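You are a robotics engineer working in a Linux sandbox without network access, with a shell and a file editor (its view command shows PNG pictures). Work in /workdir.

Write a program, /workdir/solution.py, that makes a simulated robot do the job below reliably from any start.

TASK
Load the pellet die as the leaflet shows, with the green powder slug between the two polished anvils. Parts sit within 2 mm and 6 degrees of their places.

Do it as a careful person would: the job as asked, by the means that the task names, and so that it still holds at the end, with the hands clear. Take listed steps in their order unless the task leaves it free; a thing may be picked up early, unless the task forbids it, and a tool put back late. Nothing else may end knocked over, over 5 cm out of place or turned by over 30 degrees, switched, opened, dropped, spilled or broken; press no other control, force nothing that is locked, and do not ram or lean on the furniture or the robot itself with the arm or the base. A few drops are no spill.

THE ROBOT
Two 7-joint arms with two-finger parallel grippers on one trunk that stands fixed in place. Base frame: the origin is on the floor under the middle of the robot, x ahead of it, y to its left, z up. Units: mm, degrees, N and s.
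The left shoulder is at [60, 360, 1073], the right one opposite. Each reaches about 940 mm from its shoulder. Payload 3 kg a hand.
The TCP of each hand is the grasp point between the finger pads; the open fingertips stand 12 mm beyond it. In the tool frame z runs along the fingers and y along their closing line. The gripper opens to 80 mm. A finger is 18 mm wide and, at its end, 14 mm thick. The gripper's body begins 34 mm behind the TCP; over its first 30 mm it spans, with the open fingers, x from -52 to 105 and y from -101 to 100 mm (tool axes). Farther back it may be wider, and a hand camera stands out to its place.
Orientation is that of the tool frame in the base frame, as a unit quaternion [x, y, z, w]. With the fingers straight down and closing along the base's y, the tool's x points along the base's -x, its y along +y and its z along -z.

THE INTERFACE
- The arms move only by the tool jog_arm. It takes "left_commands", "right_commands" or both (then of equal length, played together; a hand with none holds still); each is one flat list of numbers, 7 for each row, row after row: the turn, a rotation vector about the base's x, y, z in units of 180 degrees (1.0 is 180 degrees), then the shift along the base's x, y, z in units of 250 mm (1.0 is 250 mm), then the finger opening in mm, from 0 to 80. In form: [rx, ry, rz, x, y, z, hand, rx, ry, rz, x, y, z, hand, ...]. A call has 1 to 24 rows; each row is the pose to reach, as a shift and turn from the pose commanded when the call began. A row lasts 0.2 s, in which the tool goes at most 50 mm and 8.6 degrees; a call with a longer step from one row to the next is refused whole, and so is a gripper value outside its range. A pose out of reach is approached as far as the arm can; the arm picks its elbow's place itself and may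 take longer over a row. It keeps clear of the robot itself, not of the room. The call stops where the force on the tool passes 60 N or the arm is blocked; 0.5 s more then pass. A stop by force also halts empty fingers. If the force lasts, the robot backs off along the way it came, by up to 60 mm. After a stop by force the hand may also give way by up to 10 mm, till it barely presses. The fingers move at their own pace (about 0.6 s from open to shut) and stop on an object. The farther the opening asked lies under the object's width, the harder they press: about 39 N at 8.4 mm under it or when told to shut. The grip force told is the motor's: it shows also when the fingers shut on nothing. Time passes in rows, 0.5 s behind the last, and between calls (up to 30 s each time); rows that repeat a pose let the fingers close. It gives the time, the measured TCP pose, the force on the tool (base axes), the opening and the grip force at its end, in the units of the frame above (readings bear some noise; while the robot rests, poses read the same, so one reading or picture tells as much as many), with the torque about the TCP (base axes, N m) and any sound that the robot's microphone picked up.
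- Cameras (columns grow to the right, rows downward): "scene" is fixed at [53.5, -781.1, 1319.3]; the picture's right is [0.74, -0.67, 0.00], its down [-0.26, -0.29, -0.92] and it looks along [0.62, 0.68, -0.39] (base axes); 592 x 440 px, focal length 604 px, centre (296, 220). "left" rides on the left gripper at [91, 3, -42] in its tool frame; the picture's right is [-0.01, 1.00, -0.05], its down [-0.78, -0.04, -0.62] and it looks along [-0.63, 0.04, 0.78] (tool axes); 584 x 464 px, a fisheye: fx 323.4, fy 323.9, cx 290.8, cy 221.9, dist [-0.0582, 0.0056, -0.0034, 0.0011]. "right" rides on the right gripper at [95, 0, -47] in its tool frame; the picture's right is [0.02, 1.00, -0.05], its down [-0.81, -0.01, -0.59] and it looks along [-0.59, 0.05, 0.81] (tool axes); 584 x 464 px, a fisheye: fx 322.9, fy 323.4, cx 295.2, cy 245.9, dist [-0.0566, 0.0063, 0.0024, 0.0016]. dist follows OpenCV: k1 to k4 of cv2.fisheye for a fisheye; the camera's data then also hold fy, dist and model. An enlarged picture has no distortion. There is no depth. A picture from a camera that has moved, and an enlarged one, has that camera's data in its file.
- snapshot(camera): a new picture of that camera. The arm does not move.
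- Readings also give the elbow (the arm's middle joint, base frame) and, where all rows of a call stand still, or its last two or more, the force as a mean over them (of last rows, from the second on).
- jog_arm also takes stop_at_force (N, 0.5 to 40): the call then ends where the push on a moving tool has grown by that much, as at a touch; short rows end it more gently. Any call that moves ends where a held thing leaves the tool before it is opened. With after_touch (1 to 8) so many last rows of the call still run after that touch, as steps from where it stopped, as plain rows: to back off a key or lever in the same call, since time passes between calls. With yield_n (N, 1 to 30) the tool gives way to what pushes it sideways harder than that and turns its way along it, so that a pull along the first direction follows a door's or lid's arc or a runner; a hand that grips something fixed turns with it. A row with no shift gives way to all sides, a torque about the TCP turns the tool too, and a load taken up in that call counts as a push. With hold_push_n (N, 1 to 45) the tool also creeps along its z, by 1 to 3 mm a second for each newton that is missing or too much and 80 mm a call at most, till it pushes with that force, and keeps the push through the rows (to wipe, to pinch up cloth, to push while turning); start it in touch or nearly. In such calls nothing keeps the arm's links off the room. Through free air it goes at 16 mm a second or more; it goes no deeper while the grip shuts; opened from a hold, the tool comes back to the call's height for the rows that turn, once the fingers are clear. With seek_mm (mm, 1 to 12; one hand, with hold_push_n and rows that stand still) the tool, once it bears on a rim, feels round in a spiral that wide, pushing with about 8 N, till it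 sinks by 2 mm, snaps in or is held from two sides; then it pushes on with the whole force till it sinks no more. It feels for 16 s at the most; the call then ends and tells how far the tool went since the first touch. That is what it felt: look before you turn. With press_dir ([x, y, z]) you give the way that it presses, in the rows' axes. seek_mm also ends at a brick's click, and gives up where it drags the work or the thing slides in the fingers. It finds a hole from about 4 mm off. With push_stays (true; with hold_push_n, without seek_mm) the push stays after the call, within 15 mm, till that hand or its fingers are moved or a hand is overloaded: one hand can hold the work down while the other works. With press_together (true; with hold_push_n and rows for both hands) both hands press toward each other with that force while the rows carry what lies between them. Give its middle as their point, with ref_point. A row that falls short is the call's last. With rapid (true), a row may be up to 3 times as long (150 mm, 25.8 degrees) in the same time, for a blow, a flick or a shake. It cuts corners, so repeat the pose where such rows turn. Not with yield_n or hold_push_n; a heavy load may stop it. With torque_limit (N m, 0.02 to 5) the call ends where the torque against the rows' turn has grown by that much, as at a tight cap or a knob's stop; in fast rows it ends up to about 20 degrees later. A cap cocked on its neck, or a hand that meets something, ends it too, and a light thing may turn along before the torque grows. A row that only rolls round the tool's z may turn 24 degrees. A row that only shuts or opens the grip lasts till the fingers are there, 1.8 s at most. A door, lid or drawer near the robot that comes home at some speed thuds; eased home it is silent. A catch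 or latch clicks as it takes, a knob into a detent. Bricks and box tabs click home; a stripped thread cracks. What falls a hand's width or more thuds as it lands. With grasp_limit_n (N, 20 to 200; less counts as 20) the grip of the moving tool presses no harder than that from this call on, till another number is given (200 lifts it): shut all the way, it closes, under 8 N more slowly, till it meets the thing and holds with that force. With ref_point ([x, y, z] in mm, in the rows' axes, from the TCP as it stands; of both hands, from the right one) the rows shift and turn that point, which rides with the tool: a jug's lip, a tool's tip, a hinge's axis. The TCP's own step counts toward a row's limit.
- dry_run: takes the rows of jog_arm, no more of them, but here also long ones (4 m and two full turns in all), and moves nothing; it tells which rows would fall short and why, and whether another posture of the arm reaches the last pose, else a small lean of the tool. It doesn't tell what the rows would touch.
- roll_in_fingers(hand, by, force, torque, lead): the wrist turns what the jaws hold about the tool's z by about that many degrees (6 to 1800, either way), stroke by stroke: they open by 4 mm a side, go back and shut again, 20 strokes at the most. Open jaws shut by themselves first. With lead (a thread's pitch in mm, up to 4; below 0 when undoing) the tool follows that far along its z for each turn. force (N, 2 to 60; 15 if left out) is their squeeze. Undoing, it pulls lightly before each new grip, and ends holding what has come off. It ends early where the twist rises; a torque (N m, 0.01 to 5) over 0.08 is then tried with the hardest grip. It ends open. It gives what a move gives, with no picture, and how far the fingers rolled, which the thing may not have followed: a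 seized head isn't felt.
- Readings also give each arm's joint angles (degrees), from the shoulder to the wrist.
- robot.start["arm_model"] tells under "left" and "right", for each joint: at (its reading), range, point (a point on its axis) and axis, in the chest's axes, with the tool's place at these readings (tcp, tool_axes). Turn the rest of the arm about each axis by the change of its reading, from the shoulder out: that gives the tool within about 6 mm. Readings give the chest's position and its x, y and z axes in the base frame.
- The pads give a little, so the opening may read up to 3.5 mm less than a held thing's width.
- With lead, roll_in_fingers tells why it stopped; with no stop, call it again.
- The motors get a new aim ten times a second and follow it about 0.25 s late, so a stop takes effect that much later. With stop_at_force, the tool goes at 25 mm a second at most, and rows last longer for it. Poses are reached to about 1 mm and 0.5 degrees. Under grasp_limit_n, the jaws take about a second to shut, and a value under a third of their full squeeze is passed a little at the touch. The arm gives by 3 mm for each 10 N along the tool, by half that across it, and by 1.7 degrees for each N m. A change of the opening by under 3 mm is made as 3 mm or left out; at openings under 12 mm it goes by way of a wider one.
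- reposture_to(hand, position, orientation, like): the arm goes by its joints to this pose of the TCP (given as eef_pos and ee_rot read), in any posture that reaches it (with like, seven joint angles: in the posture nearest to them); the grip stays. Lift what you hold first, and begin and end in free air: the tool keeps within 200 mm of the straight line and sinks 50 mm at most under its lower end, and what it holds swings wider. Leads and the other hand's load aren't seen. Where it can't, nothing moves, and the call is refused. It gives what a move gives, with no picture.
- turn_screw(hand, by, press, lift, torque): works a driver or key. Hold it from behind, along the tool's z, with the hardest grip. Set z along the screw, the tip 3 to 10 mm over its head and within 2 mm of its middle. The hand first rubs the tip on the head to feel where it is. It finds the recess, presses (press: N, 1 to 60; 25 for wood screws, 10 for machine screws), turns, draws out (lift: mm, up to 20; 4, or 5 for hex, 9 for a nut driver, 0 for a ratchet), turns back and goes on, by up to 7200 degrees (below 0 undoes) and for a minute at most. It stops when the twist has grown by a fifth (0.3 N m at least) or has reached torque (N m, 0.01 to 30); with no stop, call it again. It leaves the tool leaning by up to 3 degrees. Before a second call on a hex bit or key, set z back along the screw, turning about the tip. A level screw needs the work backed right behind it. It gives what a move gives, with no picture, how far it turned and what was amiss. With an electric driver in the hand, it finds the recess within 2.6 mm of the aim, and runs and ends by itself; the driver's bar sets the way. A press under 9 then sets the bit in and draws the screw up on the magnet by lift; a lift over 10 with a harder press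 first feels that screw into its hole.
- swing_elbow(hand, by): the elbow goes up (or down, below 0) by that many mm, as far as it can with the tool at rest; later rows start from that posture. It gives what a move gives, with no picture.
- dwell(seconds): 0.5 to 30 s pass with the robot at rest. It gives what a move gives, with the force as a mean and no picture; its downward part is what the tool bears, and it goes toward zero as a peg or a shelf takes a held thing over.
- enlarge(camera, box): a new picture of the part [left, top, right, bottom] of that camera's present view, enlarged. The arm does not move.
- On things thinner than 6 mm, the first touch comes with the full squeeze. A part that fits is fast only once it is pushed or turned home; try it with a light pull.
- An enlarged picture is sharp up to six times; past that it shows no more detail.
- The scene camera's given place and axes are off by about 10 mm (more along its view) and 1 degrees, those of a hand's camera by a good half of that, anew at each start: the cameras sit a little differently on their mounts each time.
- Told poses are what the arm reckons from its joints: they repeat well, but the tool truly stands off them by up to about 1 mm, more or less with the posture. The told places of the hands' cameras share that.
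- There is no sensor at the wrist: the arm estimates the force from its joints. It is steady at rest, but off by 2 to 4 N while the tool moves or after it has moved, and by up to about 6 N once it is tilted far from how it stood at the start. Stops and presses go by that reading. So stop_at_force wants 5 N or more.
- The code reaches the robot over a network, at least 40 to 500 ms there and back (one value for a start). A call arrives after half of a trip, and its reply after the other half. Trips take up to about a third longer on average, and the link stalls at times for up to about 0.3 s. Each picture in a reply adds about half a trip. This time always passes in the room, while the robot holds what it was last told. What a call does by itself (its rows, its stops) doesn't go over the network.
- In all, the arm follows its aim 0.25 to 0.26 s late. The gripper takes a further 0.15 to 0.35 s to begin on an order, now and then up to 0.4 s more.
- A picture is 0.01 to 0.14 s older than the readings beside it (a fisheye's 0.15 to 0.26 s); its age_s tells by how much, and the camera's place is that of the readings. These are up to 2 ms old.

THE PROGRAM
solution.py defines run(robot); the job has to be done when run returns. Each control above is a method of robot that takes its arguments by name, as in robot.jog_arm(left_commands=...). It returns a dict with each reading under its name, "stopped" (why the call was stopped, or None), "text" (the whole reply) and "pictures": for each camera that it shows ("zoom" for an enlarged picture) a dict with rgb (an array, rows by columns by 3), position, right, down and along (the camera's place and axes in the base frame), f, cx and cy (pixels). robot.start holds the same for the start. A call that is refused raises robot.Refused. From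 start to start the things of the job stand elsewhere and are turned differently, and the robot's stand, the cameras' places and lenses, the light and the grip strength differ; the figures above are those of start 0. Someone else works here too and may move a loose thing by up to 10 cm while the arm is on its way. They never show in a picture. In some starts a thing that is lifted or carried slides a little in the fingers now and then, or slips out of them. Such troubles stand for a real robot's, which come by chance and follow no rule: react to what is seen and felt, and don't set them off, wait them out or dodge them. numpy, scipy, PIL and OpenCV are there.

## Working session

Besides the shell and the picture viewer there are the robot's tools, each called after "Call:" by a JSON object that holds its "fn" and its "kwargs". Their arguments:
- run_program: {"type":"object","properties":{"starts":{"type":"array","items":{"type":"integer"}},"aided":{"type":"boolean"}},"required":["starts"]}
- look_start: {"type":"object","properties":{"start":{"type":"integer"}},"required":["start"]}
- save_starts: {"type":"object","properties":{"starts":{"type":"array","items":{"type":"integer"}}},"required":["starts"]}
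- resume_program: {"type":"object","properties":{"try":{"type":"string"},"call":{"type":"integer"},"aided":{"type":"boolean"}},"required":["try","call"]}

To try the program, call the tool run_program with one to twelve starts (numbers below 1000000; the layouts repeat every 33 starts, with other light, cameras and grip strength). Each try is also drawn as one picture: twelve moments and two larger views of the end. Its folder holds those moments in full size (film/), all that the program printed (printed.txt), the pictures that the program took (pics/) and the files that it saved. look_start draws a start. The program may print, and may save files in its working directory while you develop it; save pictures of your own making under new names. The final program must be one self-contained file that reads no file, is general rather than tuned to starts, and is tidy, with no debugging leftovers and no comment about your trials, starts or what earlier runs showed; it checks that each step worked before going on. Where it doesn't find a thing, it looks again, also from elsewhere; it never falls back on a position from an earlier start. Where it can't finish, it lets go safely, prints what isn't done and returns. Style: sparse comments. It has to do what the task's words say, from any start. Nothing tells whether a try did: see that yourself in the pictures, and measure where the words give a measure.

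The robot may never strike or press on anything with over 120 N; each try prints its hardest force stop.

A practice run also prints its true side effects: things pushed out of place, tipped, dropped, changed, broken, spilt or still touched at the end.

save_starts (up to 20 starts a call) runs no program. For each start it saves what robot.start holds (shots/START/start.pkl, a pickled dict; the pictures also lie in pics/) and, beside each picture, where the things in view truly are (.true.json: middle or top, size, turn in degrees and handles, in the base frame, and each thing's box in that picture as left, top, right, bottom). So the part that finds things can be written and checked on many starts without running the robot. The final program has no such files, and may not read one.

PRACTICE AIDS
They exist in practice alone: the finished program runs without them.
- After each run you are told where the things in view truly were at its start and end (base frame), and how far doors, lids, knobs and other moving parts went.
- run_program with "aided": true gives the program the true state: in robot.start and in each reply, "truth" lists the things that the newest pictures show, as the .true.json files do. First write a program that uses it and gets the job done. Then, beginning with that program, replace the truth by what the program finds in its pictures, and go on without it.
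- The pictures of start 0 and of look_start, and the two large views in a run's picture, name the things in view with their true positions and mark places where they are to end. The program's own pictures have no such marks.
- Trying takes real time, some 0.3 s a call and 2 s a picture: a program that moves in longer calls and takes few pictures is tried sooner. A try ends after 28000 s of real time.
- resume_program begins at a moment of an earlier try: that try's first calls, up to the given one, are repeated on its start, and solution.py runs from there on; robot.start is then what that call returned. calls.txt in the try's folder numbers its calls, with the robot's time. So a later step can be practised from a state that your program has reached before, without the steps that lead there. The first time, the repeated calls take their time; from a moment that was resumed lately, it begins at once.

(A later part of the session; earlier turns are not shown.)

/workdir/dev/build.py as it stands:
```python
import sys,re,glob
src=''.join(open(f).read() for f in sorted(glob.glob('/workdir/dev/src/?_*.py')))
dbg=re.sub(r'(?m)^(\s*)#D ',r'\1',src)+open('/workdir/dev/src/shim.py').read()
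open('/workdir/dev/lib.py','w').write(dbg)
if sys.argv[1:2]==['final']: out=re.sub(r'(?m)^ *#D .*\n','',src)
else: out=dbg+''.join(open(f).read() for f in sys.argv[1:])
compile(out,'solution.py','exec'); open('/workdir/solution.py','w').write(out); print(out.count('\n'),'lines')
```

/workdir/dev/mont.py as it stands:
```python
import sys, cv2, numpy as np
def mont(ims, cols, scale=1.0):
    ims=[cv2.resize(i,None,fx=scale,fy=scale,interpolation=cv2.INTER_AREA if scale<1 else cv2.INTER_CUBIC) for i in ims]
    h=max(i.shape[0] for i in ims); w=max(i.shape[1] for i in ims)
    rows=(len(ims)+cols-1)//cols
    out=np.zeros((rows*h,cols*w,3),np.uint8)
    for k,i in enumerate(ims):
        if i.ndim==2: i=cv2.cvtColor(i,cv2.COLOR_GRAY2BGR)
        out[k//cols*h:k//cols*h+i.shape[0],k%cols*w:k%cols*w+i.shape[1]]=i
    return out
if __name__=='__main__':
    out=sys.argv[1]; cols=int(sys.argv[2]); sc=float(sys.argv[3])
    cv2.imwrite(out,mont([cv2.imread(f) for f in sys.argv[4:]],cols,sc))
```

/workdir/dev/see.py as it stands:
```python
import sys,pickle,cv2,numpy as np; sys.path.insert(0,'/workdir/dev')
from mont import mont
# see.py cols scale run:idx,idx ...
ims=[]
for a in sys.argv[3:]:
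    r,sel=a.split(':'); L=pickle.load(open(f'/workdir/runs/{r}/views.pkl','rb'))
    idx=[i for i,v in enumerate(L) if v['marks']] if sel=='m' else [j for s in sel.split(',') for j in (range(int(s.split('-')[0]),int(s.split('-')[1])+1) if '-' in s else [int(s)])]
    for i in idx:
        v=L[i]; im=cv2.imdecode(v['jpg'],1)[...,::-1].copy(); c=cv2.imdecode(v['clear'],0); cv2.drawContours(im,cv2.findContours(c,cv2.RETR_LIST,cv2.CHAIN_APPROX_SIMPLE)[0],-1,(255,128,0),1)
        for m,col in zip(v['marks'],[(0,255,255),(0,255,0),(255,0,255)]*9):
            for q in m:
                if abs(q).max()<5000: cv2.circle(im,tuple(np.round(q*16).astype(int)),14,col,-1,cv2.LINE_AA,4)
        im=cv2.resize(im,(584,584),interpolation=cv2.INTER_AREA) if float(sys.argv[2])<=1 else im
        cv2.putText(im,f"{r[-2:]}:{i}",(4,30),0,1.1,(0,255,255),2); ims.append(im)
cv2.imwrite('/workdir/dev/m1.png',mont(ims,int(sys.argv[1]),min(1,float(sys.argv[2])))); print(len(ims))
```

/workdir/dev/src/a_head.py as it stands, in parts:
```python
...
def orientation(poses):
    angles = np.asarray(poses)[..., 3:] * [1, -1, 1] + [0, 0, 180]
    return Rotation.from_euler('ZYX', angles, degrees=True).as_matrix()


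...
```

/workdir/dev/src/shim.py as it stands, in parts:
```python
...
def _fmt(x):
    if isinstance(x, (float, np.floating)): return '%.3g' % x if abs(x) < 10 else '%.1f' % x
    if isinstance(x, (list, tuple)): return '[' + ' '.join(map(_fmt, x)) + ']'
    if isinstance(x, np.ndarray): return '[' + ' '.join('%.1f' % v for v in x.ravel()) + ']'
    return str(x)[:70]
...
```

```bash
cd /workdir && sed -n 260,520p dev/src/e_job.py
```

```text
        """The best way to the die; if that is poor, to a free spot from which there is a better one."""
        bench = self.bench
        parts = [part for part in bench.parts if part.name == step.name]
        cheapest = functools.partial(min, key=lambda plan: plan.cost)
        best = cheapest(plan for part in parts for plan in self.plans(step, part, part.pose))
        detour = 10 if step.name in RINGS else 5
        if best.cost > detour:
            part, cells = best.part, bench.around_board(-RADIUS[step.name] * bench.scale - 8, 5)
            room = np.linalg.norm(cells[:, None, :2] - bench.obstacles()[:, :2], axis=-1).min(1)
            cells, room = (a[room > RADIUS[step.name] * bench.scale + 5] for a in (cells, room))
            for spot in peaks(cells, room, min(len(cells), 8), 30):
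                first = cheapest(self.plans(step, part, part.pose, spot))
                total = detour + first.cost + cheapest(self.plans(step, part, spot)).cost
                best = cheapest(best, first._replace(cost=total))
        #D say('PLAN', step.name, best.cost, best.arm.side, best.part.pose, 'lean', best.lean, 'yaws', best.pick_yaw, best.place_yaw, best.spot)
        if not np.isfinite(best.cost):
            raise Setback(f'the {step.name} is out of reach')
        return best

    # Handling

    def descend(self, pose, speed=4):
        if self.arm.move(pose, speed, rest=1, stop_at_force=9) and self.arm.pose[2] - pose[2] > 1.5:
            raise Setback('the hand met something on its way down')

    def take(self, part, hold):
        self.load, self.source = part, hold
        hand = self.arm.measured()
        self.offset = (self.footing(part.name, part.pose) - hand[:3]) @ orientation(hand) * [1, 0, 1]

    def pick(self, step, plan):
        arm, part, k = self.arm, plan.part, self.bench.scale
        width, headroom = 2 * RADIUS[part.name] * k, self.headroom(step) * RISE
        seen_at = part.pose
        arm.opening = round(width + 10)
        self.travel(grasp(part.pose, plan.pick_yaw, plan.lean, step.tips * k) + headroom)
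        self.inspect(part)
        if np.linalg.norm((part.pose - seen_at)[:2]) > 5:
            raise Setback(f'the {part.name} has been moved')
        if part.name in RINGS:
            return self.lift_ring(step, plan)
        hold = grasp(part.pose, plan.pick_yaw, plan.lean, step.tips * k)
        arm.settle(hold + headroom - 15 * RISE)
        self.descend(hold)
        arm.grip(width - (5 if part.name == 'slug' else 7))
        #D say('gripped', arm.width, arm.squeeze, width)
        if arm.squeeze < 6 or not -3.5 < arm.width - width < 1.5:
            raise Setback(f'the {part.name} is not between the fingers')
        self.take(part, hold)
        arm.move(hold + 16 * RISE, 5, rest=1)
        self.check_load()

    def lift_ring(self, step, plan):
        """A ring that is squeezed goes oval and drops, so it is held by a touch of about a newton.

        The jaws move in whole millimetres; the rest is tuned by trying other diameters of the ring.
        """
        arm, part, k = self.arm, plan.part, self.bench.scale
        width = 2 * RADIUS[part.name] * k
        opening, lifts = .975 * width, 0
        for attempt in range(60):
            hold = grasp(self.footing(part.name, part.pose), plan.pick_yaw + wrapped(attempt * 9.9, 26), plan.lean, step.tips)
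            if arm.pose[2] > hold[2] + 3:
                arm.settle(hold + 9 * RISE)
                self.descend(hold)
            arm.move(hold, rest=1)
            arm.grip(opening)
            #D say('  touch', attempt, hold[3] - plan.pick_yaw, arm.opening, arm.width, arm.squeeze)
            if .3 < arm.squeeze < 2:
                self.take(part, hold)
                arm.move(hold + 8 * RISE, 1)
                #D say('  in air', arm.width, arm.squeeze)
                try:
                    if arm.squeeze < 1.4:
                        return self.check_load()
                except Setback:
                    self.bench.parts.append(part)
                self.load = None
                lifts += 1
                arm.move(hold + RISE, 2, stop_at_force=8)
                arm.grip(width + 8)
                arm.settle(hold + self.headroom(step) * RISE)
                self.inspect(part)
                if lifts % 3 == 0:
                    self.pry(step, plan)
            else:
                opening += -.3 if arm.squeeze < 1 else .3 * (arm.squeeze < 20)
                arm.grip(width + 8)
        raise Setback(f'the {part.name} could not be lifted')

    def pry(self, step, plan):
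        """Rocks a ring that sits tight up its post, without pulling on the board."""
        arm, part = self.arm, plan.part
        radius = RADIUS[part.name] * self.bench.scale
        hold = grasp(self.footing(part.name, part.pose), plan.pick_yaw, plan.lean, .8)
        obstacles, rocks = self.bench.obstacles(part), []
        for side in (-1, 1):
            pivot = part.pose[:3] + side * (radius - 1) * orientation(hold)[:, 1]
            poses = hold + side * np.arange(.7, 8.5, .7)[:, None] * [0, 0, 0, 0, 0, 1]
            poses[:, :3] = pivot + orientation(poses) @ ((hold[:3] - pivot) @ orientation(hold))
            rocks.append(poses[arm.clearance(poses, 2 * radius + 8, obstacles) > 0])
        rock = max(rocks, key=len)
        #D say('PRY', [len(r) for r in rocks])
        arm.settle(hold + 9 * RISE)
        self.descend(hold)
        arm.grip(2 * radius - 4)
        arm.follow(rock)
        arm.grip(2 * radius + 8)
        arm.settle(hold + self.headroom(step) * RISE)
        self.inspect(part)

    def aim(self, position, yaw, lean):
        """The hand's pose that brings the load's underside to the position."""
        pose = np.array([0, 0, 0, yaw, lean, 0.])
        pose[:3] = position[:3] - orientation(pose) @ self.offset
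        return pose

    def let_go(self):
        self.arm.grip(2 * RADIUS[self.load.name] * self.bench.scale + 9)
        self.load = None

    def set_down(self, spot, yaw):
        arm, part = self.arm, self.load
        self.travel(self.aim(spot[:3] + 20 * UP, yaw, self.source[4]))
        self.check_load()
        rest = self.aim(spot, yaw, self.source[4])
        arm.move(rest, 2, rest=1, stop_at_force=8)
        part.pose = upright(spot)
        self.let_go()
        arm.move(rest + 45 * RISE, 10)

    def see_die(self, view):
        bench = self.bench
        die, share = bench.shape('foot').locate(view, bench.die, 7)
        #D say('die', die[:3], 'share', share, 'moved', die[:3] - bench.die[:3], err('foot', die, bench.scale)); mark(view, bench.shape('foot'), die)
        if share > .4:
            bench.die = die
        return share > .4

    def insert(self, step, plan):
        arm, bench, k, yaw = self.arm, self.bench, self.bench.scale, plan.place_yaw

        def over_die(height):
            return self.aim(bench.die[:3] + height * k * UP, yaw, plan.lean)
        for _ in range(5):
            self.travel(over_die(step.hover))
            before = bench.die
            top = step.hover + HEIGHT[step.name]
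            view = arm.zoom(bench.die[:3] + (.4 * (step.entry - 15) + .6 * step.hover) * k * UP, (top - step.entry) / 2 + 34)
            self.check_load(view)
            if not self.see_die(view):
                views = [arm.top_view(), self.look_at(self.beside_die(), 190)]
                if not bench.find_die(views):
                    raise Setback('the die was not found')
            if np.linalg.norm((bench.die - before)[:2]) > 4:
                yaws, cost = self.place_options(arm, step, plan.lean, self.load, None)
                if not np.isfinite(cost).any():
                    raise Setback('the die has been moved out of reach')
                yaw = yaws[(cost + abs(yaws - yaw) / 100).argmin()]
                continue
            arm.settle(over_die(step.entry + (8 if step.name in RINGS else 4)))
            goal = over_die(step.release)
            why = arm.move(goal, 2.5 if step.name in RINGS else 1.5, rest=1, stop_at_force=10)
            #D say('lowered', why, arm.measured() - goal, arm.readings[arm.side + '_ft_force'], arm.width, arm.squeeze)
            if arm.measured()[2] - goal[2] < 2 or step.name in RINGS:
                bench.parts.remove(self.load)
                self.let_go()
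                arm.settle(np.r_[goal[:2], over_die(step.hover)[2], goal[3:]], 8)
                return
            arm.move(over_die(step.hover), 5)
        raise Setback(f'the {step.name} would not go in')

    def seated(self, step):
        """Whether the picture shows the part in its seat."""
        bench, k = self.bench, self.bench.scale
        top = max(step.seat + HEIGHT[step.name], step.entry)
        view = self.arm.zoom(bench.die[:3] + (top - 15) * k * UP, 52)
        if not self.see_die(view):
            return False
        if step.name == 'slug':
            mouth = bench.die[:3] + (grid((7, 7, 0), 1) + step.entry * UP) * k
            green = view.sample(view.colours['green'], view.project(mouth + 5 * UP)).mean()
            #D say('seated slug', green, view.sample(view.colours['green'], view.project(mouth)).mean())
            return green < .5
        shape = Shape(bench.layers + [(step.name, step.seat)], k, len(bench.layers))
        pose, share = shape.locate(view, bench.die, 1, .3)
        #D say('seated', step.name, share, pose - bench.die, err(step.name, pose + np.r_[step.seat * k * UP, 0, 0], k)); mark(view, shape, pose)
        return share > .4 and np.linalg.norm((pose - bench.die)[:3]) < 1.6

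    def recover(self):
        """Puts back what is in the hand and gets the open hand clear."""
        arm = self.arm
        if self.load:
            try:
                self.set_down(self.load.pose, self.source[3])
            except Setback:
                if self.load:
                    arm.move(np.r_[arm.pose[:2], self.bench.level + 14, arm.pose[3:]], 3, stop_at_force=8)
                    self.let_go()
        if arm.squeeze > 2:
            arm.grip(arm.width + 10)
        if arm.pose[2] < self.bench.level + 100:
            arm.move(arm.pose + 40 * RISE, 10)

    def load_next(self, turn):
        """Moves the next part, to the die or a stage toward it."""
        step = STEPS[len(self.bench.layers) - 1]
        if self.bench.die is None:
            self.explore(turn)
        self.survey(step.name, turn)
        plan = self.plan(step)
        self.use(plan.arm)
        self.pick(step, plan)
        if plan.spot is not None:
            return self.set_down(plan.spot, plan.place_yaw)
        self.insert(step, plan)
        if not self.seated(step):
            raise Setback(f'the {step.name} is not in its seat')
        self.bench.layers.append((step.name, step.seat))

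    def run(self):
        layers = self.bench.layers
        for done, step in enumerate(STEPS):
            for turn in (0, 0, 25, -25, 0, 45, -45, 0):
                try:
                    self.load_next(turn)
                except (Setback, self.robot.Refused) as trouble:
                    print(f'Trying again: {trouble}.')
                    #D say('SETBACK', trouble)
                    self.recover()
                if len(layers) > done + 1:
                    break
            else:
                print('Not done:', ', '.join(step.name for step in STEPS[done:]))
                break
        else:
            print('The die is loaded.')
        try:
            self.travel(self.arm.rest)
        except Setback as trouble:
            print(f'The hand may not be clear: {trouble}.')


def run(robot):
    #D return debug_run(robot)
    Job(robot).run()
```

```bash
cd /workdir && python3 - <<'E'
import re
p='dev/src/a_head.py'; s=open(p).read()
s=s.replace("""    return Rotation.from_euler('ZYX', angles, degrees=True).as_matrix()
""","""    turns = Rotation.from_euler('ZYX', angles.reshape(-1, 3), degrees=True)
    return turns.as_matrix().reshape(angles.shape + (3,))
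""")
open(p,'w').write(s)
p='dev/src/shim.py'; s=open(p).read()
s=s.replace("'%.3g' % x if abs(x) < 10","'%.3f' % x if abs(x) < 2 else '%.2f' % x if abs(x) < 100")
s=s.replace("else '%.2f' % x if abs(x) < 100 else '%.1f' % x","else '%.2f' % x if abs(x) < 100 else '%.1f' % x")
open(p,'w').write(s)
E
grep -n "def _fmt" -A2 dev/src/shim.py; python3 dev/build.py; python3 dev/see.py 4 0.7 022_start9:0-11
```

```text
7:def _fmt(x):
8-    if isinstance(x, (float, np.floating)): return '%.3f' % x if abs(x) < 2 else '%.2f' % x if abs(x) < 100 else '%.1f' % x
9-    if isinstance(x, (list, tuple)): return '[' + ' '.join(map(_fmt, x)) + ']'
1272 lines
12
```

View /workdir/dev/m1.png

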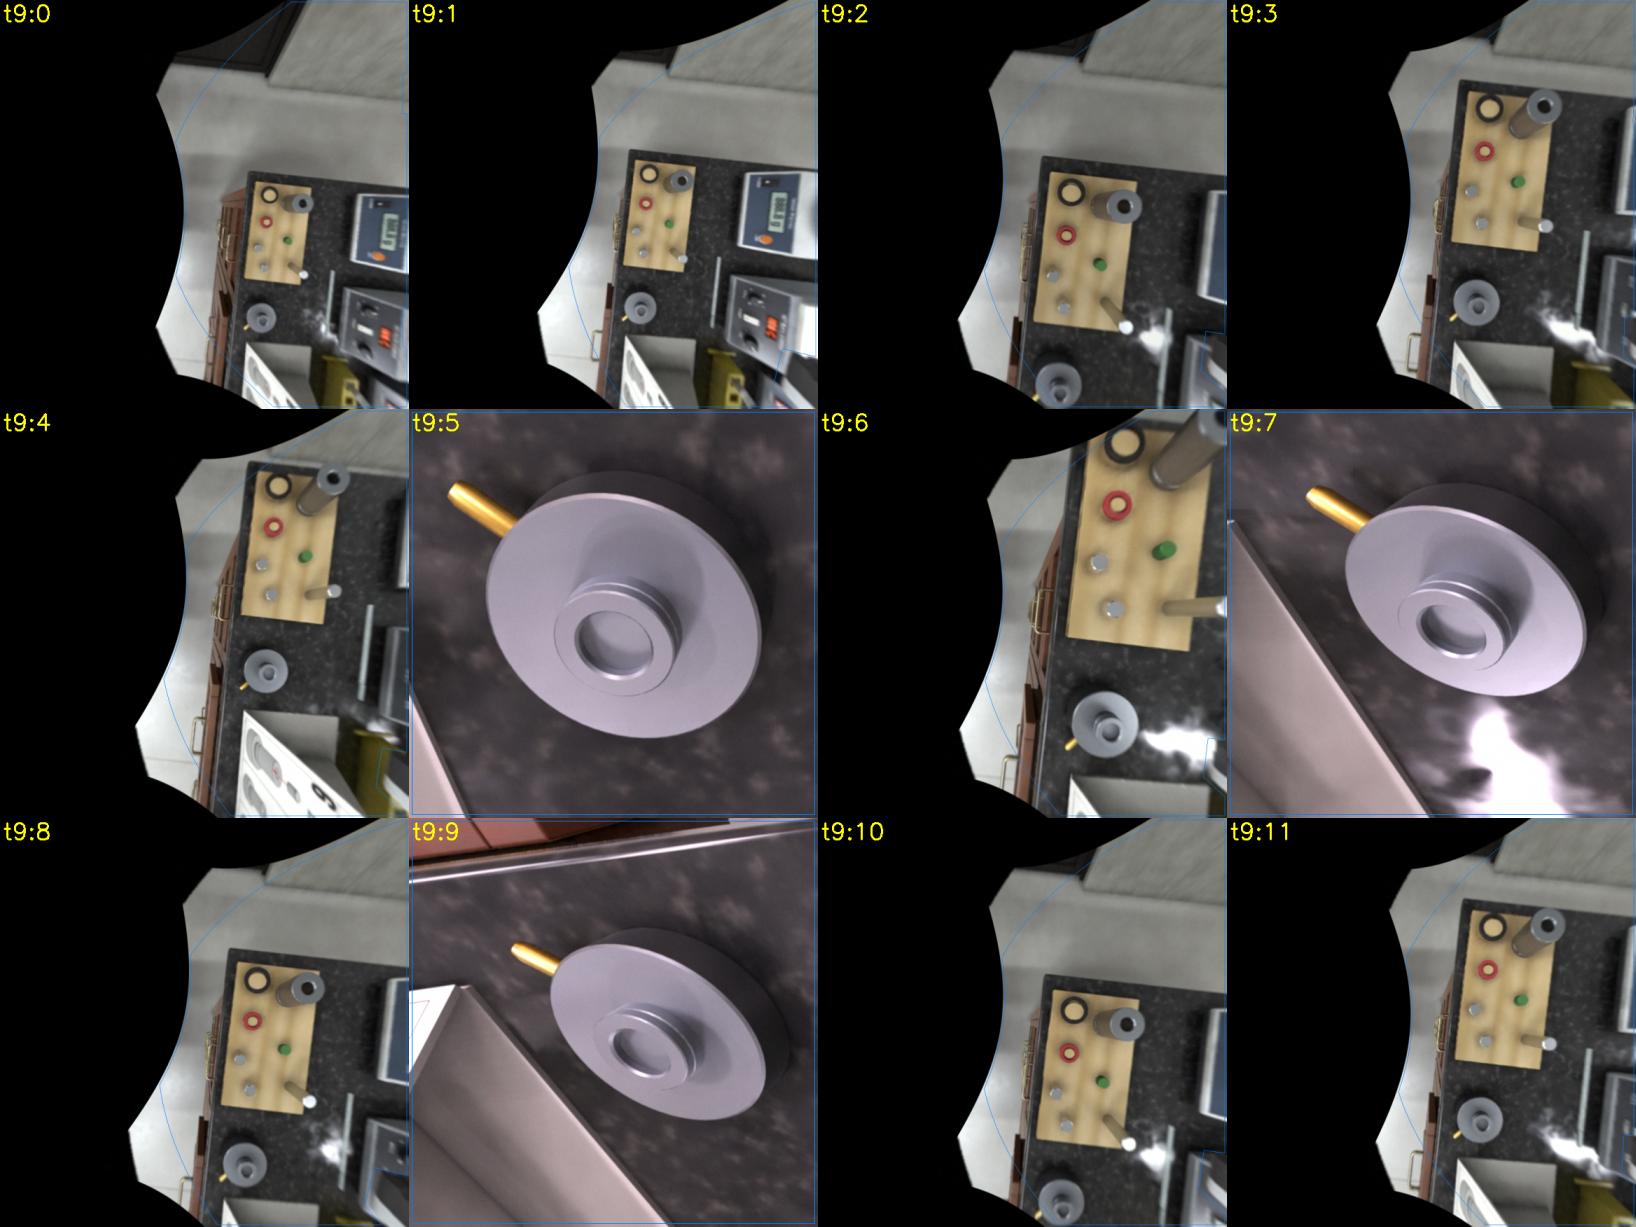

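Call:
{"fn": "run_program", "kwargs": {"starts": [9], "aided": true}}

```text
start 9: the program ran to its end; ended at 327 s after 253 calls; force stops 0; side effects: none; picture: runs/023_start9/film.png
truly, at the start (base frame, mm): die foot middle [621.0, -174.0, 868.0], turned 130.0 degrees; large seal ring middle [652.0, 180.0, 873.0], turned 174.0 degrees; polished anvil middle [618.0, 32.0, 870.0], turned -126.0 degrees; die barrel middle [717.0, 155.0, 887.0], turned -137.0 degrees; green powder slug middle [705.0, 49.0, 868.0], turned 14.0 degrees; polished anvil middle [637.0, -25.0, 870.0], turned 162.0 degrees; long plunger middle [717.0, -24.0, 888.0], turned 69.0 degrees; small seal ring middle [642.0, 103.0, 873.0], turned -4.0 degrees; die parts board middle [682.0, 70.0, 863.0], turned -97.0 degrees; die leaflet middle [669.0, -470.0, 984.0], turned -95.0 degrees; chalk suspension tube middle [850.0, -326.0, 904.0], turned -96.0 degrees; chalk suspension tube middle [841.0, -401.0, 904.0], turned -96.0 degrees
truly, at the end (base frame, mm): die foot middle [621.0, -174.0, 868.0], turned 130.0 degrees; large seal ring middle [627.0, -168.0, 875.0], turned 164.0 degrees; polished anvil middle [618.0, 32.0, 870.0], turned -126.0 degrees; die barrel middle [629.0, -168.0, 902.0], turned -139.0 degrees; green powder slug middle [705.0, 49.0, 868.0], turned 14.0 degrees; long plunger middle [717.0, -24.0, 888.0], turned 69.0 degrees; small seal ring middle [642.0, 103.0, 873.0], turned -4.0 degrees; die leaflet middle [669.0, -470.0, 984.0], turned -95.0 degrees
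truly, parts that move: balance tare button slides from 0 (shut) to 3 (open) mm: -0 at the start, -0 to -0 on the way, -0 at the end; balance power switch turns from -7 (shut) to 7 (open) degrees: -7 at the start, -7 to -7 on the way, -7 at the end; hot plate stirrer heat dial turns from 0 (shut) to 240 (open) degrees: 82.9 at the start, 82.9 to 82.9 on the way, 82.9 at the end; hot plate stirrer power switch turns from -7 (shut) to 7 (open) degrees: -7 at the start, -7 to -7 on the way, -7 at the end; hot plate stirrer speed dial turns from 0 (shut) to 240 (open) degrees: 178.1 at the start, 178.1 to 178.1 on the way, 178.1 at the end; main bench first top drawer slides from 0 (shut) to 370 (open) mm: 0 at the start, 0 to 0 on the way, 0 at the end; balance pan slides from -1 (shut) to 6 (open) mm: 0 at the start, 0 to 0 on the way, 0 at the end
Trying again: the barrel is not in its seat.
Trying again: the barrel or the die was not found.
Trying again: the barrel or the die was not found.
Trying again: the barrel or the die was not found.
Trying again: the barrel or the die was not found.
Trying again: there is no free way for the hand.
Trying again: the barrel is out of reach.
Trying again: the barrel or the die was not found.
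Not done: barrel, slug, anvil, plunger, small ring
```

```bash
cd /workdir && grep -v " route " runs/023_start9/out.txt | sed -n 18,110p | cut -c1-200
```

```text
36 #11 find large ring [75.6 75.4 75.2 72.6] ERR[-0.5 -0.3 -3.5] yaw 174
36 #11 find plunger [73.4 71.3 24.1 22.8] ERR[1.0 -0.5 -2.2]
36 #11 find anvil [44.4 43.8 40.4 40.0] ERR[-0.9 -0.9 -2.8]
36 #11 find anvil [43.8 40.4 40.0 39.8] ERR[0.4 -1.7 -2.8]
36 #11 PLAN large ring 0.804 left [651.5 179.7 867.0 0.0 0.0] lean 0 yaws 158.8 140.8 None
41 #12 inspect large ring [651.8 179.6 869.7 0.0 0.0] share 0.848 colour 1.000 moved [0.3 -0.2 2.8] ERR[-0.1 -0.4 -0.7] yaw 174
46 #12   touch 0 0.000 48 48.00 0.100
51 #12   touch 1 9.90 48 49.00 5.30
55 #12 STOP stopped in row 3 (left hand): the held thing left the tool; the comman [651.7 179.5 882.6 152.8 -0.1 0.2] aim [651.9 179.6 882.3 152.6 0.0 0.0] [-0.600 1.300 2.50] 48.00 22.80
55 #12   touch 2 -6.20 48 48.00 22.80
60 #12   touch 3 3.70 48 48.40 0.700
62 #12   in air 48.00 0.100
62 #13 load large ring share 0.308 True moved [-1.7 1.5 0.0 11.9 -16.2] 48.00 0.100 ERR[-2.6 0.7 7.1] yaw 176
66 #14 inspect large ring [652.0 179.6 869.6 0.0 0.1] share 0.847 colour 1.000 moved [0.2 -0.0 -0.1] ERR[0.0 -0.5 -0.8] yaw 177
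72 #14   touch 4 -12.40 48 49.20 6.70
76 #14   touch 5 -2.50 49 49.20 0.100
80 #14 STOP stopped in row 3 (left hand): the held thing left the tool; the comman [652.5 180.0 882.8 166.4 -0.1 0.2] aim [652.0 179.5 882.2 166.2 0.0 0.0] [-0.100 -0.400 1.600] 47.80 22.10
80 #14   touch 6 7.40 48 47.80 22.10
84 #14   touch 7 -8.70 48 49.20 3.80
89 #14   touch 8 1.200 49 49.20 0.100
94 #14   touch 9 11.10 48 48.80 4.70
98 #14   touch 10 -5.00 49 49.20 0.900
100 #14   in air 49.20 0.200
100 #15 load large ring share 0.902 True moved [0.5 -0.1 0.3 -0.0 -0.0] 49.20 0.200 ERR[0.3 0.1 -1.0] yaw 177
105 #16 load large ring share 0.866 True moved [-0.2 0.3 0.2 0.3 0.0] 49.20 0.400 ERR[0.1 -0.0 -0.1] yaw 164
105 #16 die [627.9 -168.1 851.3] share 0.889 moved [0.0 0.0 1.3] ERR[0.1 0.2 -0.7]
109 #16 lowered None [-0.6 -0.6 -0.3 0.0 0.1 -0.1] [-1.400 1.300 3.10] 49.20 0.600
112 #17 die [628.0 -168.3 851.1] share 0.838 moved [0.1 -0.2 -0.2] ERR[0.2 -0.0 -0.9]
112 #17 seated large ring 0.874 [-0.5 -0.6 -0.2 0.0 0.0] ERR[0.5 0.1 -0.9] yaw 164
119 #19 board [680.3 68.2 861.0] 83.00 [283.7 163.4] 0.843 [[682.0 70.00 863.0] -97.00 [283.0 161.0] 0]
119 #19 weigh die 0.597 ERR[0.2 -0.0 -1.9]
119 #19 weigh small ring 0.739 ERR[0.0 -0.7 -1.5] yaw -4
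119 #19 weigh slug 0.711 ERR[0.9 -0.4 -2.8]
119 #19 weigh barrel 0.648 ERR[-0.1 -0.2 -2.2]
119 #19 weigh plunger 0.727 ERR[1.0 -0.5 -2.2]
119 #19 weigh anvil 0.473 ERR[-0.9 -0.9 -1.8]
119 #19 weigh anvil 0.420 ERR[0.4 -1.7 -3.8]
119 #19 PLAN anvil 0.022 left [637.4 -26.7 859.0 0.0 0.0] lean 0 yaws 134.0 132.8 None
123 #20 inspect anvil [636.3 -24.4 862.0 -0.0 -0.0] share 0.937 colour 1.000 moved [-1.0 2.3 3.0] ERR[-0.7 0.6 0.3]
128 #20 gripped 19.60 24.00 20.59
130 #21 load anvil share 0.758 True moved [0.4 -0.2 -0.2 -0.4 -0.2] 19.60 23.80 ERR[0.2 0.4 0.2]
133 #22 load anvil share 0.879 True moved [-0.1 -0.3 -0.2 -0.3 -0.2] 19.60 23.60 ERR[-0.6 0.4 0.2]
133 #22 die [628.0 -168.0 851.2] share 0.798 moved [-0.1 0.3 1.1] ERR[0.1 0.3 -0.8]
134 #22 settle miss [-0.8 -0.1 0.0 -0.2 0.1 0.0]
138 #22 lowered None [0.5 -0.0 0.3 -0.2 0.1 0.0] [-2.70 -0.200 -0.600] 19.60 23.80
141 #23 die [628.1 -167.9 851.0] share 0.725 moved [0.1 0.1 -0.2] ERR[0.3 0.4 -1.0]
141 #23 seated anvil 0.846 [0.6 0.2 0.1 -0.0 -0.0] ERR[-0.3 0.3 -0.9]
148 #25 board [680.2 68.1 861.0] 83.00 [283.5 163.3] 0.841 [[682.0 70.00 863.0] -97.00 [283.0 161.0] 0]
148 #25 weigh die 0.582 ERR[0.3 -0.6 -2.0]
148 #25 weigh small ring 0.746 ERR[0.0 -0.7 -1.5] yaw -4
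148 #25 weigh slug 0.706 ERR[-0.1 -0.4 -1.8]
148 #25 weigh barrel 0.654 ERR[-0.1 -0.2 -3.2]
148 #25 weigh plunger 0.731 ERR[-0.0 -0.5 -1.2]
148 #25 weigh anvil 0.464 ERR[-0.9 -0.9 -2.8]
148 #25 PLAN barrel 0.358 left [716.9 154.8 859.0 0.0 0.0] lean 0 yaws 70.42 68.81 None
153 #26 inspect barrel [716.7 154.4 861.4 -0.0 -0.0] share 0.953 colour 1.000 moved [-0.2 -0.5 2.4] ERR[-0.3 -0.6 -0.8]
159 #26 gripped 51.60 24.50 51.73
160 #27 load barrel share 0.971 True moved [0.3 -0.2 -0.2 -0.1 -0.0] 51.60 23.60 ERR[-0.4 -0.3 -0.9]
165 #28 load barrel share 0.912 True moved [-0.1 0.1 0.1 -0.1 -0.2] 51.60 24.00 ERR[-0.5 -0.8 -0.2]
165 #28 die [628.0 -168.4 850.3] share 0.864 moved [-0.1 0.5 0.3] ERR[0.2 -0.1 -1.7]
171 #28 lowered None [0.8 -0.2 1.2 0.0 0.2 0.0] [1.100 0.000 -0.900] 51.60 23.50
175 #28 settle miss [0.9 -0.1 0.3 0.0 0.2 0.0]
176 #29 die [628.4 -168.2 851.3] share 0.359 moved [0.4 0.1 1.0] ERR[0.5 0.0 -0.7]
176 #29 SETBACK the barrel is not in its seat
184 #30 settle miss [-0.7 -0.2 0.0 0.3 -0.1 0.1]
185 #30 settle miss [1.0 -0.3 -0.2 0.3 -0.1 0.1]
186 #31 board [681.1 69.2 861.0] 83.00 [284.7 164.2] 0.922 [[682.0 70.00 863.0] -97.00 [283.0 161.0] 0]
186 #31 weigh die 0.328 ERR[0.2 0.9 -1.7]
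186 #31 weigh small ring 0.751 ERR[0.0 -0.7 -1.5] yaw -4
186 #31 weigh slug 0.712 ERR[-0.1 -0.4 -1.8]
186 #31 weigh plunger 0.727 ERR[1.0 -0.5 -1.2]
186 #31 weigh anvil 0.460 ERR[0.1 -1.9 -3.8]
186 #31 find barrel [19.1 17.1 15.1 14.6] ERR[106.0 176.8 -14.2]
186 #31 find barrel [25.6 19.4 19.3 17.0] ERR[156.4 -49.4 -28.2]
190 #32 weigh die 0.331 ERR[0.2 0.9 -1.7]
190 #32 weigh small ring 0.731 ERR[0.0 -0.7 -1.5] yaw -4
190 #32 weigh slug 0.712 ERR[-1.1 -0.4 -0.8]
190 #32 weigh plunger 0.708 ERR[1.0 -0.5 -1.2]
190 #32 weigh anvil 0.447 ERR[-0.9 -0.9 -1.8]
190 #32 find barrel [17.4 15.8 14.1 13.4] ERR[92.8 107.0 -14.2]
190 #32 find barrel [23.3 21.4 16.4 14.1] ERR[224.4 -40.5 -24.2]
193 #33 weigh die 0.336 ERR[0.2 0.9 -1.7]
193 #33 weigh small ring 0.728 ERR[0.0 -0.7 -1.5] yaw -4
193 #33 weigh slug 0.712 ERR[-0.1 -0.4 -1.8]
193 #33 weigh plunger 0.716 ERR[-0.0 0.5 -1.2]
193 #33 weigh anvil 0.449 ERR[0.1 -0.9 -1.8]
193 #33 find barrel [16.8 16.6 15.4 14.4] ERR[99.0 110.3 -15.2]
193 #33 find barrel [22.9 21.9 16.1 14.1] ERR[236.8 66.9 -27.2]
199 #34 weigh die 0.332 ERR[0.2 0.9 -1.7]
199 #34 weigh small ring 0.738 ERR[0.0 -0.7 -1.5] yaw -4
199 #34 weigh slug 0.714 ERR[-0.1 -0.4 -1.8]
199 #34 weigh plunger 0.692 ERR[-0.0 0.5 -1.2]
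199 #34 weigh anvil 0.468 ERR[-0.9 -0.9 -1.8]
```

```bash
cd /workdir && python3 dev/see.py 5 0.6 023_start9:m
```

```text
14
```

View /workdir/dev/m1.png

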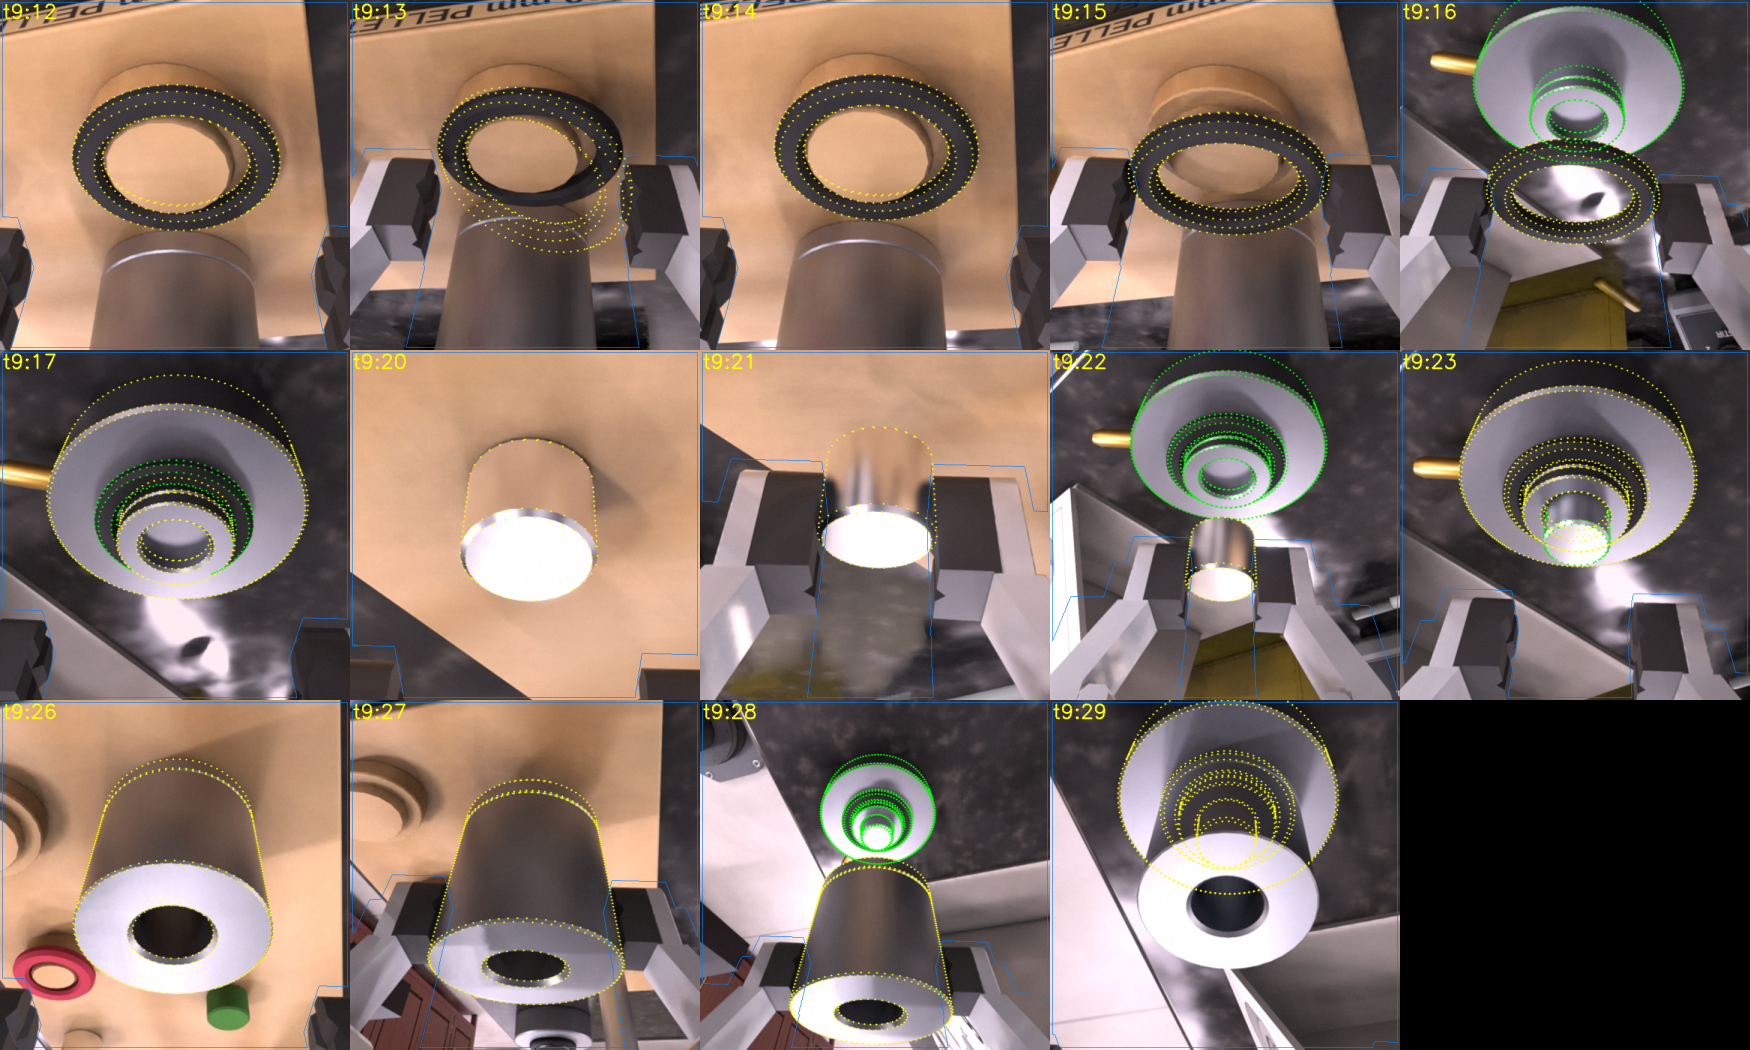

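```bash
cd /workdir && ls runs/023_start9 runs/023_start9/film | head -40; du -sh runs; df -h . | tail -1; grep " route " runs/023_start9/out.txt | sed -n 10,30p | cut -c1-170; tail -1 runs/023_start9/out.txt
```

```text
runs/023_start9:
calls.txt
film
film.png
out.txt
pics
printed.txt
solution.py
views.pkl

runs/023_start9/film:
00_0s.png
01_18s.png
02_41s.png
03_59s.png
04_82s.png
05_100s.png
06_126s.png
07_152s.png
08_192s.png
09_225s.png
10_281s.png
11_327s.png
1.2G	runs
/dev/vda        252G  2.7G   79G   4% /
34 #10 route [648.5 142.6 1066.0 172.1 0.0 0.0] [631.2 0.7 1066.0 177.0 0.0 0.0] gap 99.00 7 [640.3 75.2 1066.0] 0 0
36 #11 route [631.2 0.7 1066.0 177.0 0.0 0.0] [651.5 179.7 906.1 158.8 0.0 0.0] gap 20.62 7 [643.1 105.2 906.1] 0 0
100 #15 route [652.0 179.5 890.2 153.8 0.0 0.0] [627.5 -167.9 922.9 140.8 0.0 0.0] gap 13.55 7 [632.7 -93.1 922.9] 70 0
112 #17 route [627.7 -168.1 924.0 140.8 0.0 0.0] [636.6 -0.1 1066.0 177.2 0.0 0.0] gap 26.81 7 [632.6 -75.0 1066.0] 0 0
116 #18 route [636.6 -0.1 1066.0 177.2 0.0 0.0] [653.9 141.9 1066.0 172.2 0.0 0.0] gap 99.00 7 [644.8 67.4 1066.0] 0 0
119 #19 route [653.9 141.9 1066.0 172.2 0.0 0.0] [637.4 -26.7 909.5 134.0 0.0 0.0] gap 20.63 7 [644.7 47.9 909.5] 0 0
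130 #21 route [636.3 -24.4 897.2 134.0 0.0 0.0] [627.8 -168.3 927.5 132.8 0.0 0.0] gap 10.11 7 [632.2 -93.4 927.5] 0 0
141 #23 route [627.8 -167.7 928.8 132.8 0.0 0.0] [636.8 0.5 1066.0 177.2 0.0 0.0] gap 20.52 7 [632.8 -74.4 1066.0] 0 0
145 #24 route [636.8 0.5 1066.0 177.2 0.0 0.0] [654.1 142.4 1066.0 172.3 0.0 0.0] gap 99.00 7 [645.0 67.9 1066.0] 0 0
148 #25 route [654.1 142.4 1066.0 172.3 0.0 0.0] [716.9 154.8 942.6 70.4 0.0 0.0] gap 20.59 7 [654.1 142.4 942.6] 0 0
160 #27 route [716.7 154.4 918.3 70.4 0.0 0.0] [628.0 -168.3 985.7 68.8 0.0 0.0] gap 9.75 7 [647.9 -96.0 985.7] 105 0
176 #29 route [628.0 -167.9 986.0 68.8 0.0 0.0] [636.7 0.4 1066.0 177.2 0.0 0.0] gap 37.67 7 [632.8 -74.5 1066.0] 0 0
181 #30 route [636.7 0.4 1066.0 177.2 0.0 0.0] [654.0 142.3 1066.0 172.3 0.0 0.0] gap 99.00 7 [645.0 67.9 1066.0] 0 0
186 #31 route [654.0 142.3 1066.0 172.3 0.0 0.0] [603.3 -82.8 1066.0 169.9 0.0 0.0] gap 99.00 7 [619.8 -9.7 1066.0] 0 0
190 #32 route [603.3 -82.8 1066.0 169.9 0.0 0.0] [558.1 89.8 1066.0 164.0 0.0 0.0] gap 99.00 7 [577.1 17.2 1066.0] 0 0
193 #33 route [558.1 89.8 1066.0 164.0 0.0 0.0] [736.1 65.0 1066.0 168.8 0.0 0.0] gap 99.00 7 [661.8 75.4 1066.0] 0 0
199 #34 route [736.1 65.0 1066.0 168.8 0.0 0.0] [655.0 133.5 1066.0 188.4 0.0 0.0] gap 99.00 7 [712.3 85.1 1066.0] 0 0
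204 #35 route [655.0 133.5 1066.0 188.4 0.0 0.0] [638.5 -8.4 1066.0 193.3 0.0 0.0] gap 99.00 7 [647.2 66.1 1066.0] 0 0
207 #36 route [638.5 -8.4 1066.0 193.3 0.0 0.0] [605.3 -101.1 1066.0 202.0 0.0 0.0] gap 94.52 7 [630.6 -30.5 1066.0] 0 0
211 #37 route [605.3 -101.1 1066.0 202.0 0.0 0.0] [558.3 70.5 1066.0 196.0 0.0 0.0] gap 99.00 7 [578.1 -1.8 1066.0] 0 0
215 #38 route [558.3 70.5 1066.0 196.0 0.0 0.0] [737.9 45.8 1066.0 200.8 0.0 0.0] gap 99.00 7 [663.6 56.1 1066.0] 0 0
327 #61 cpu 40.72
```

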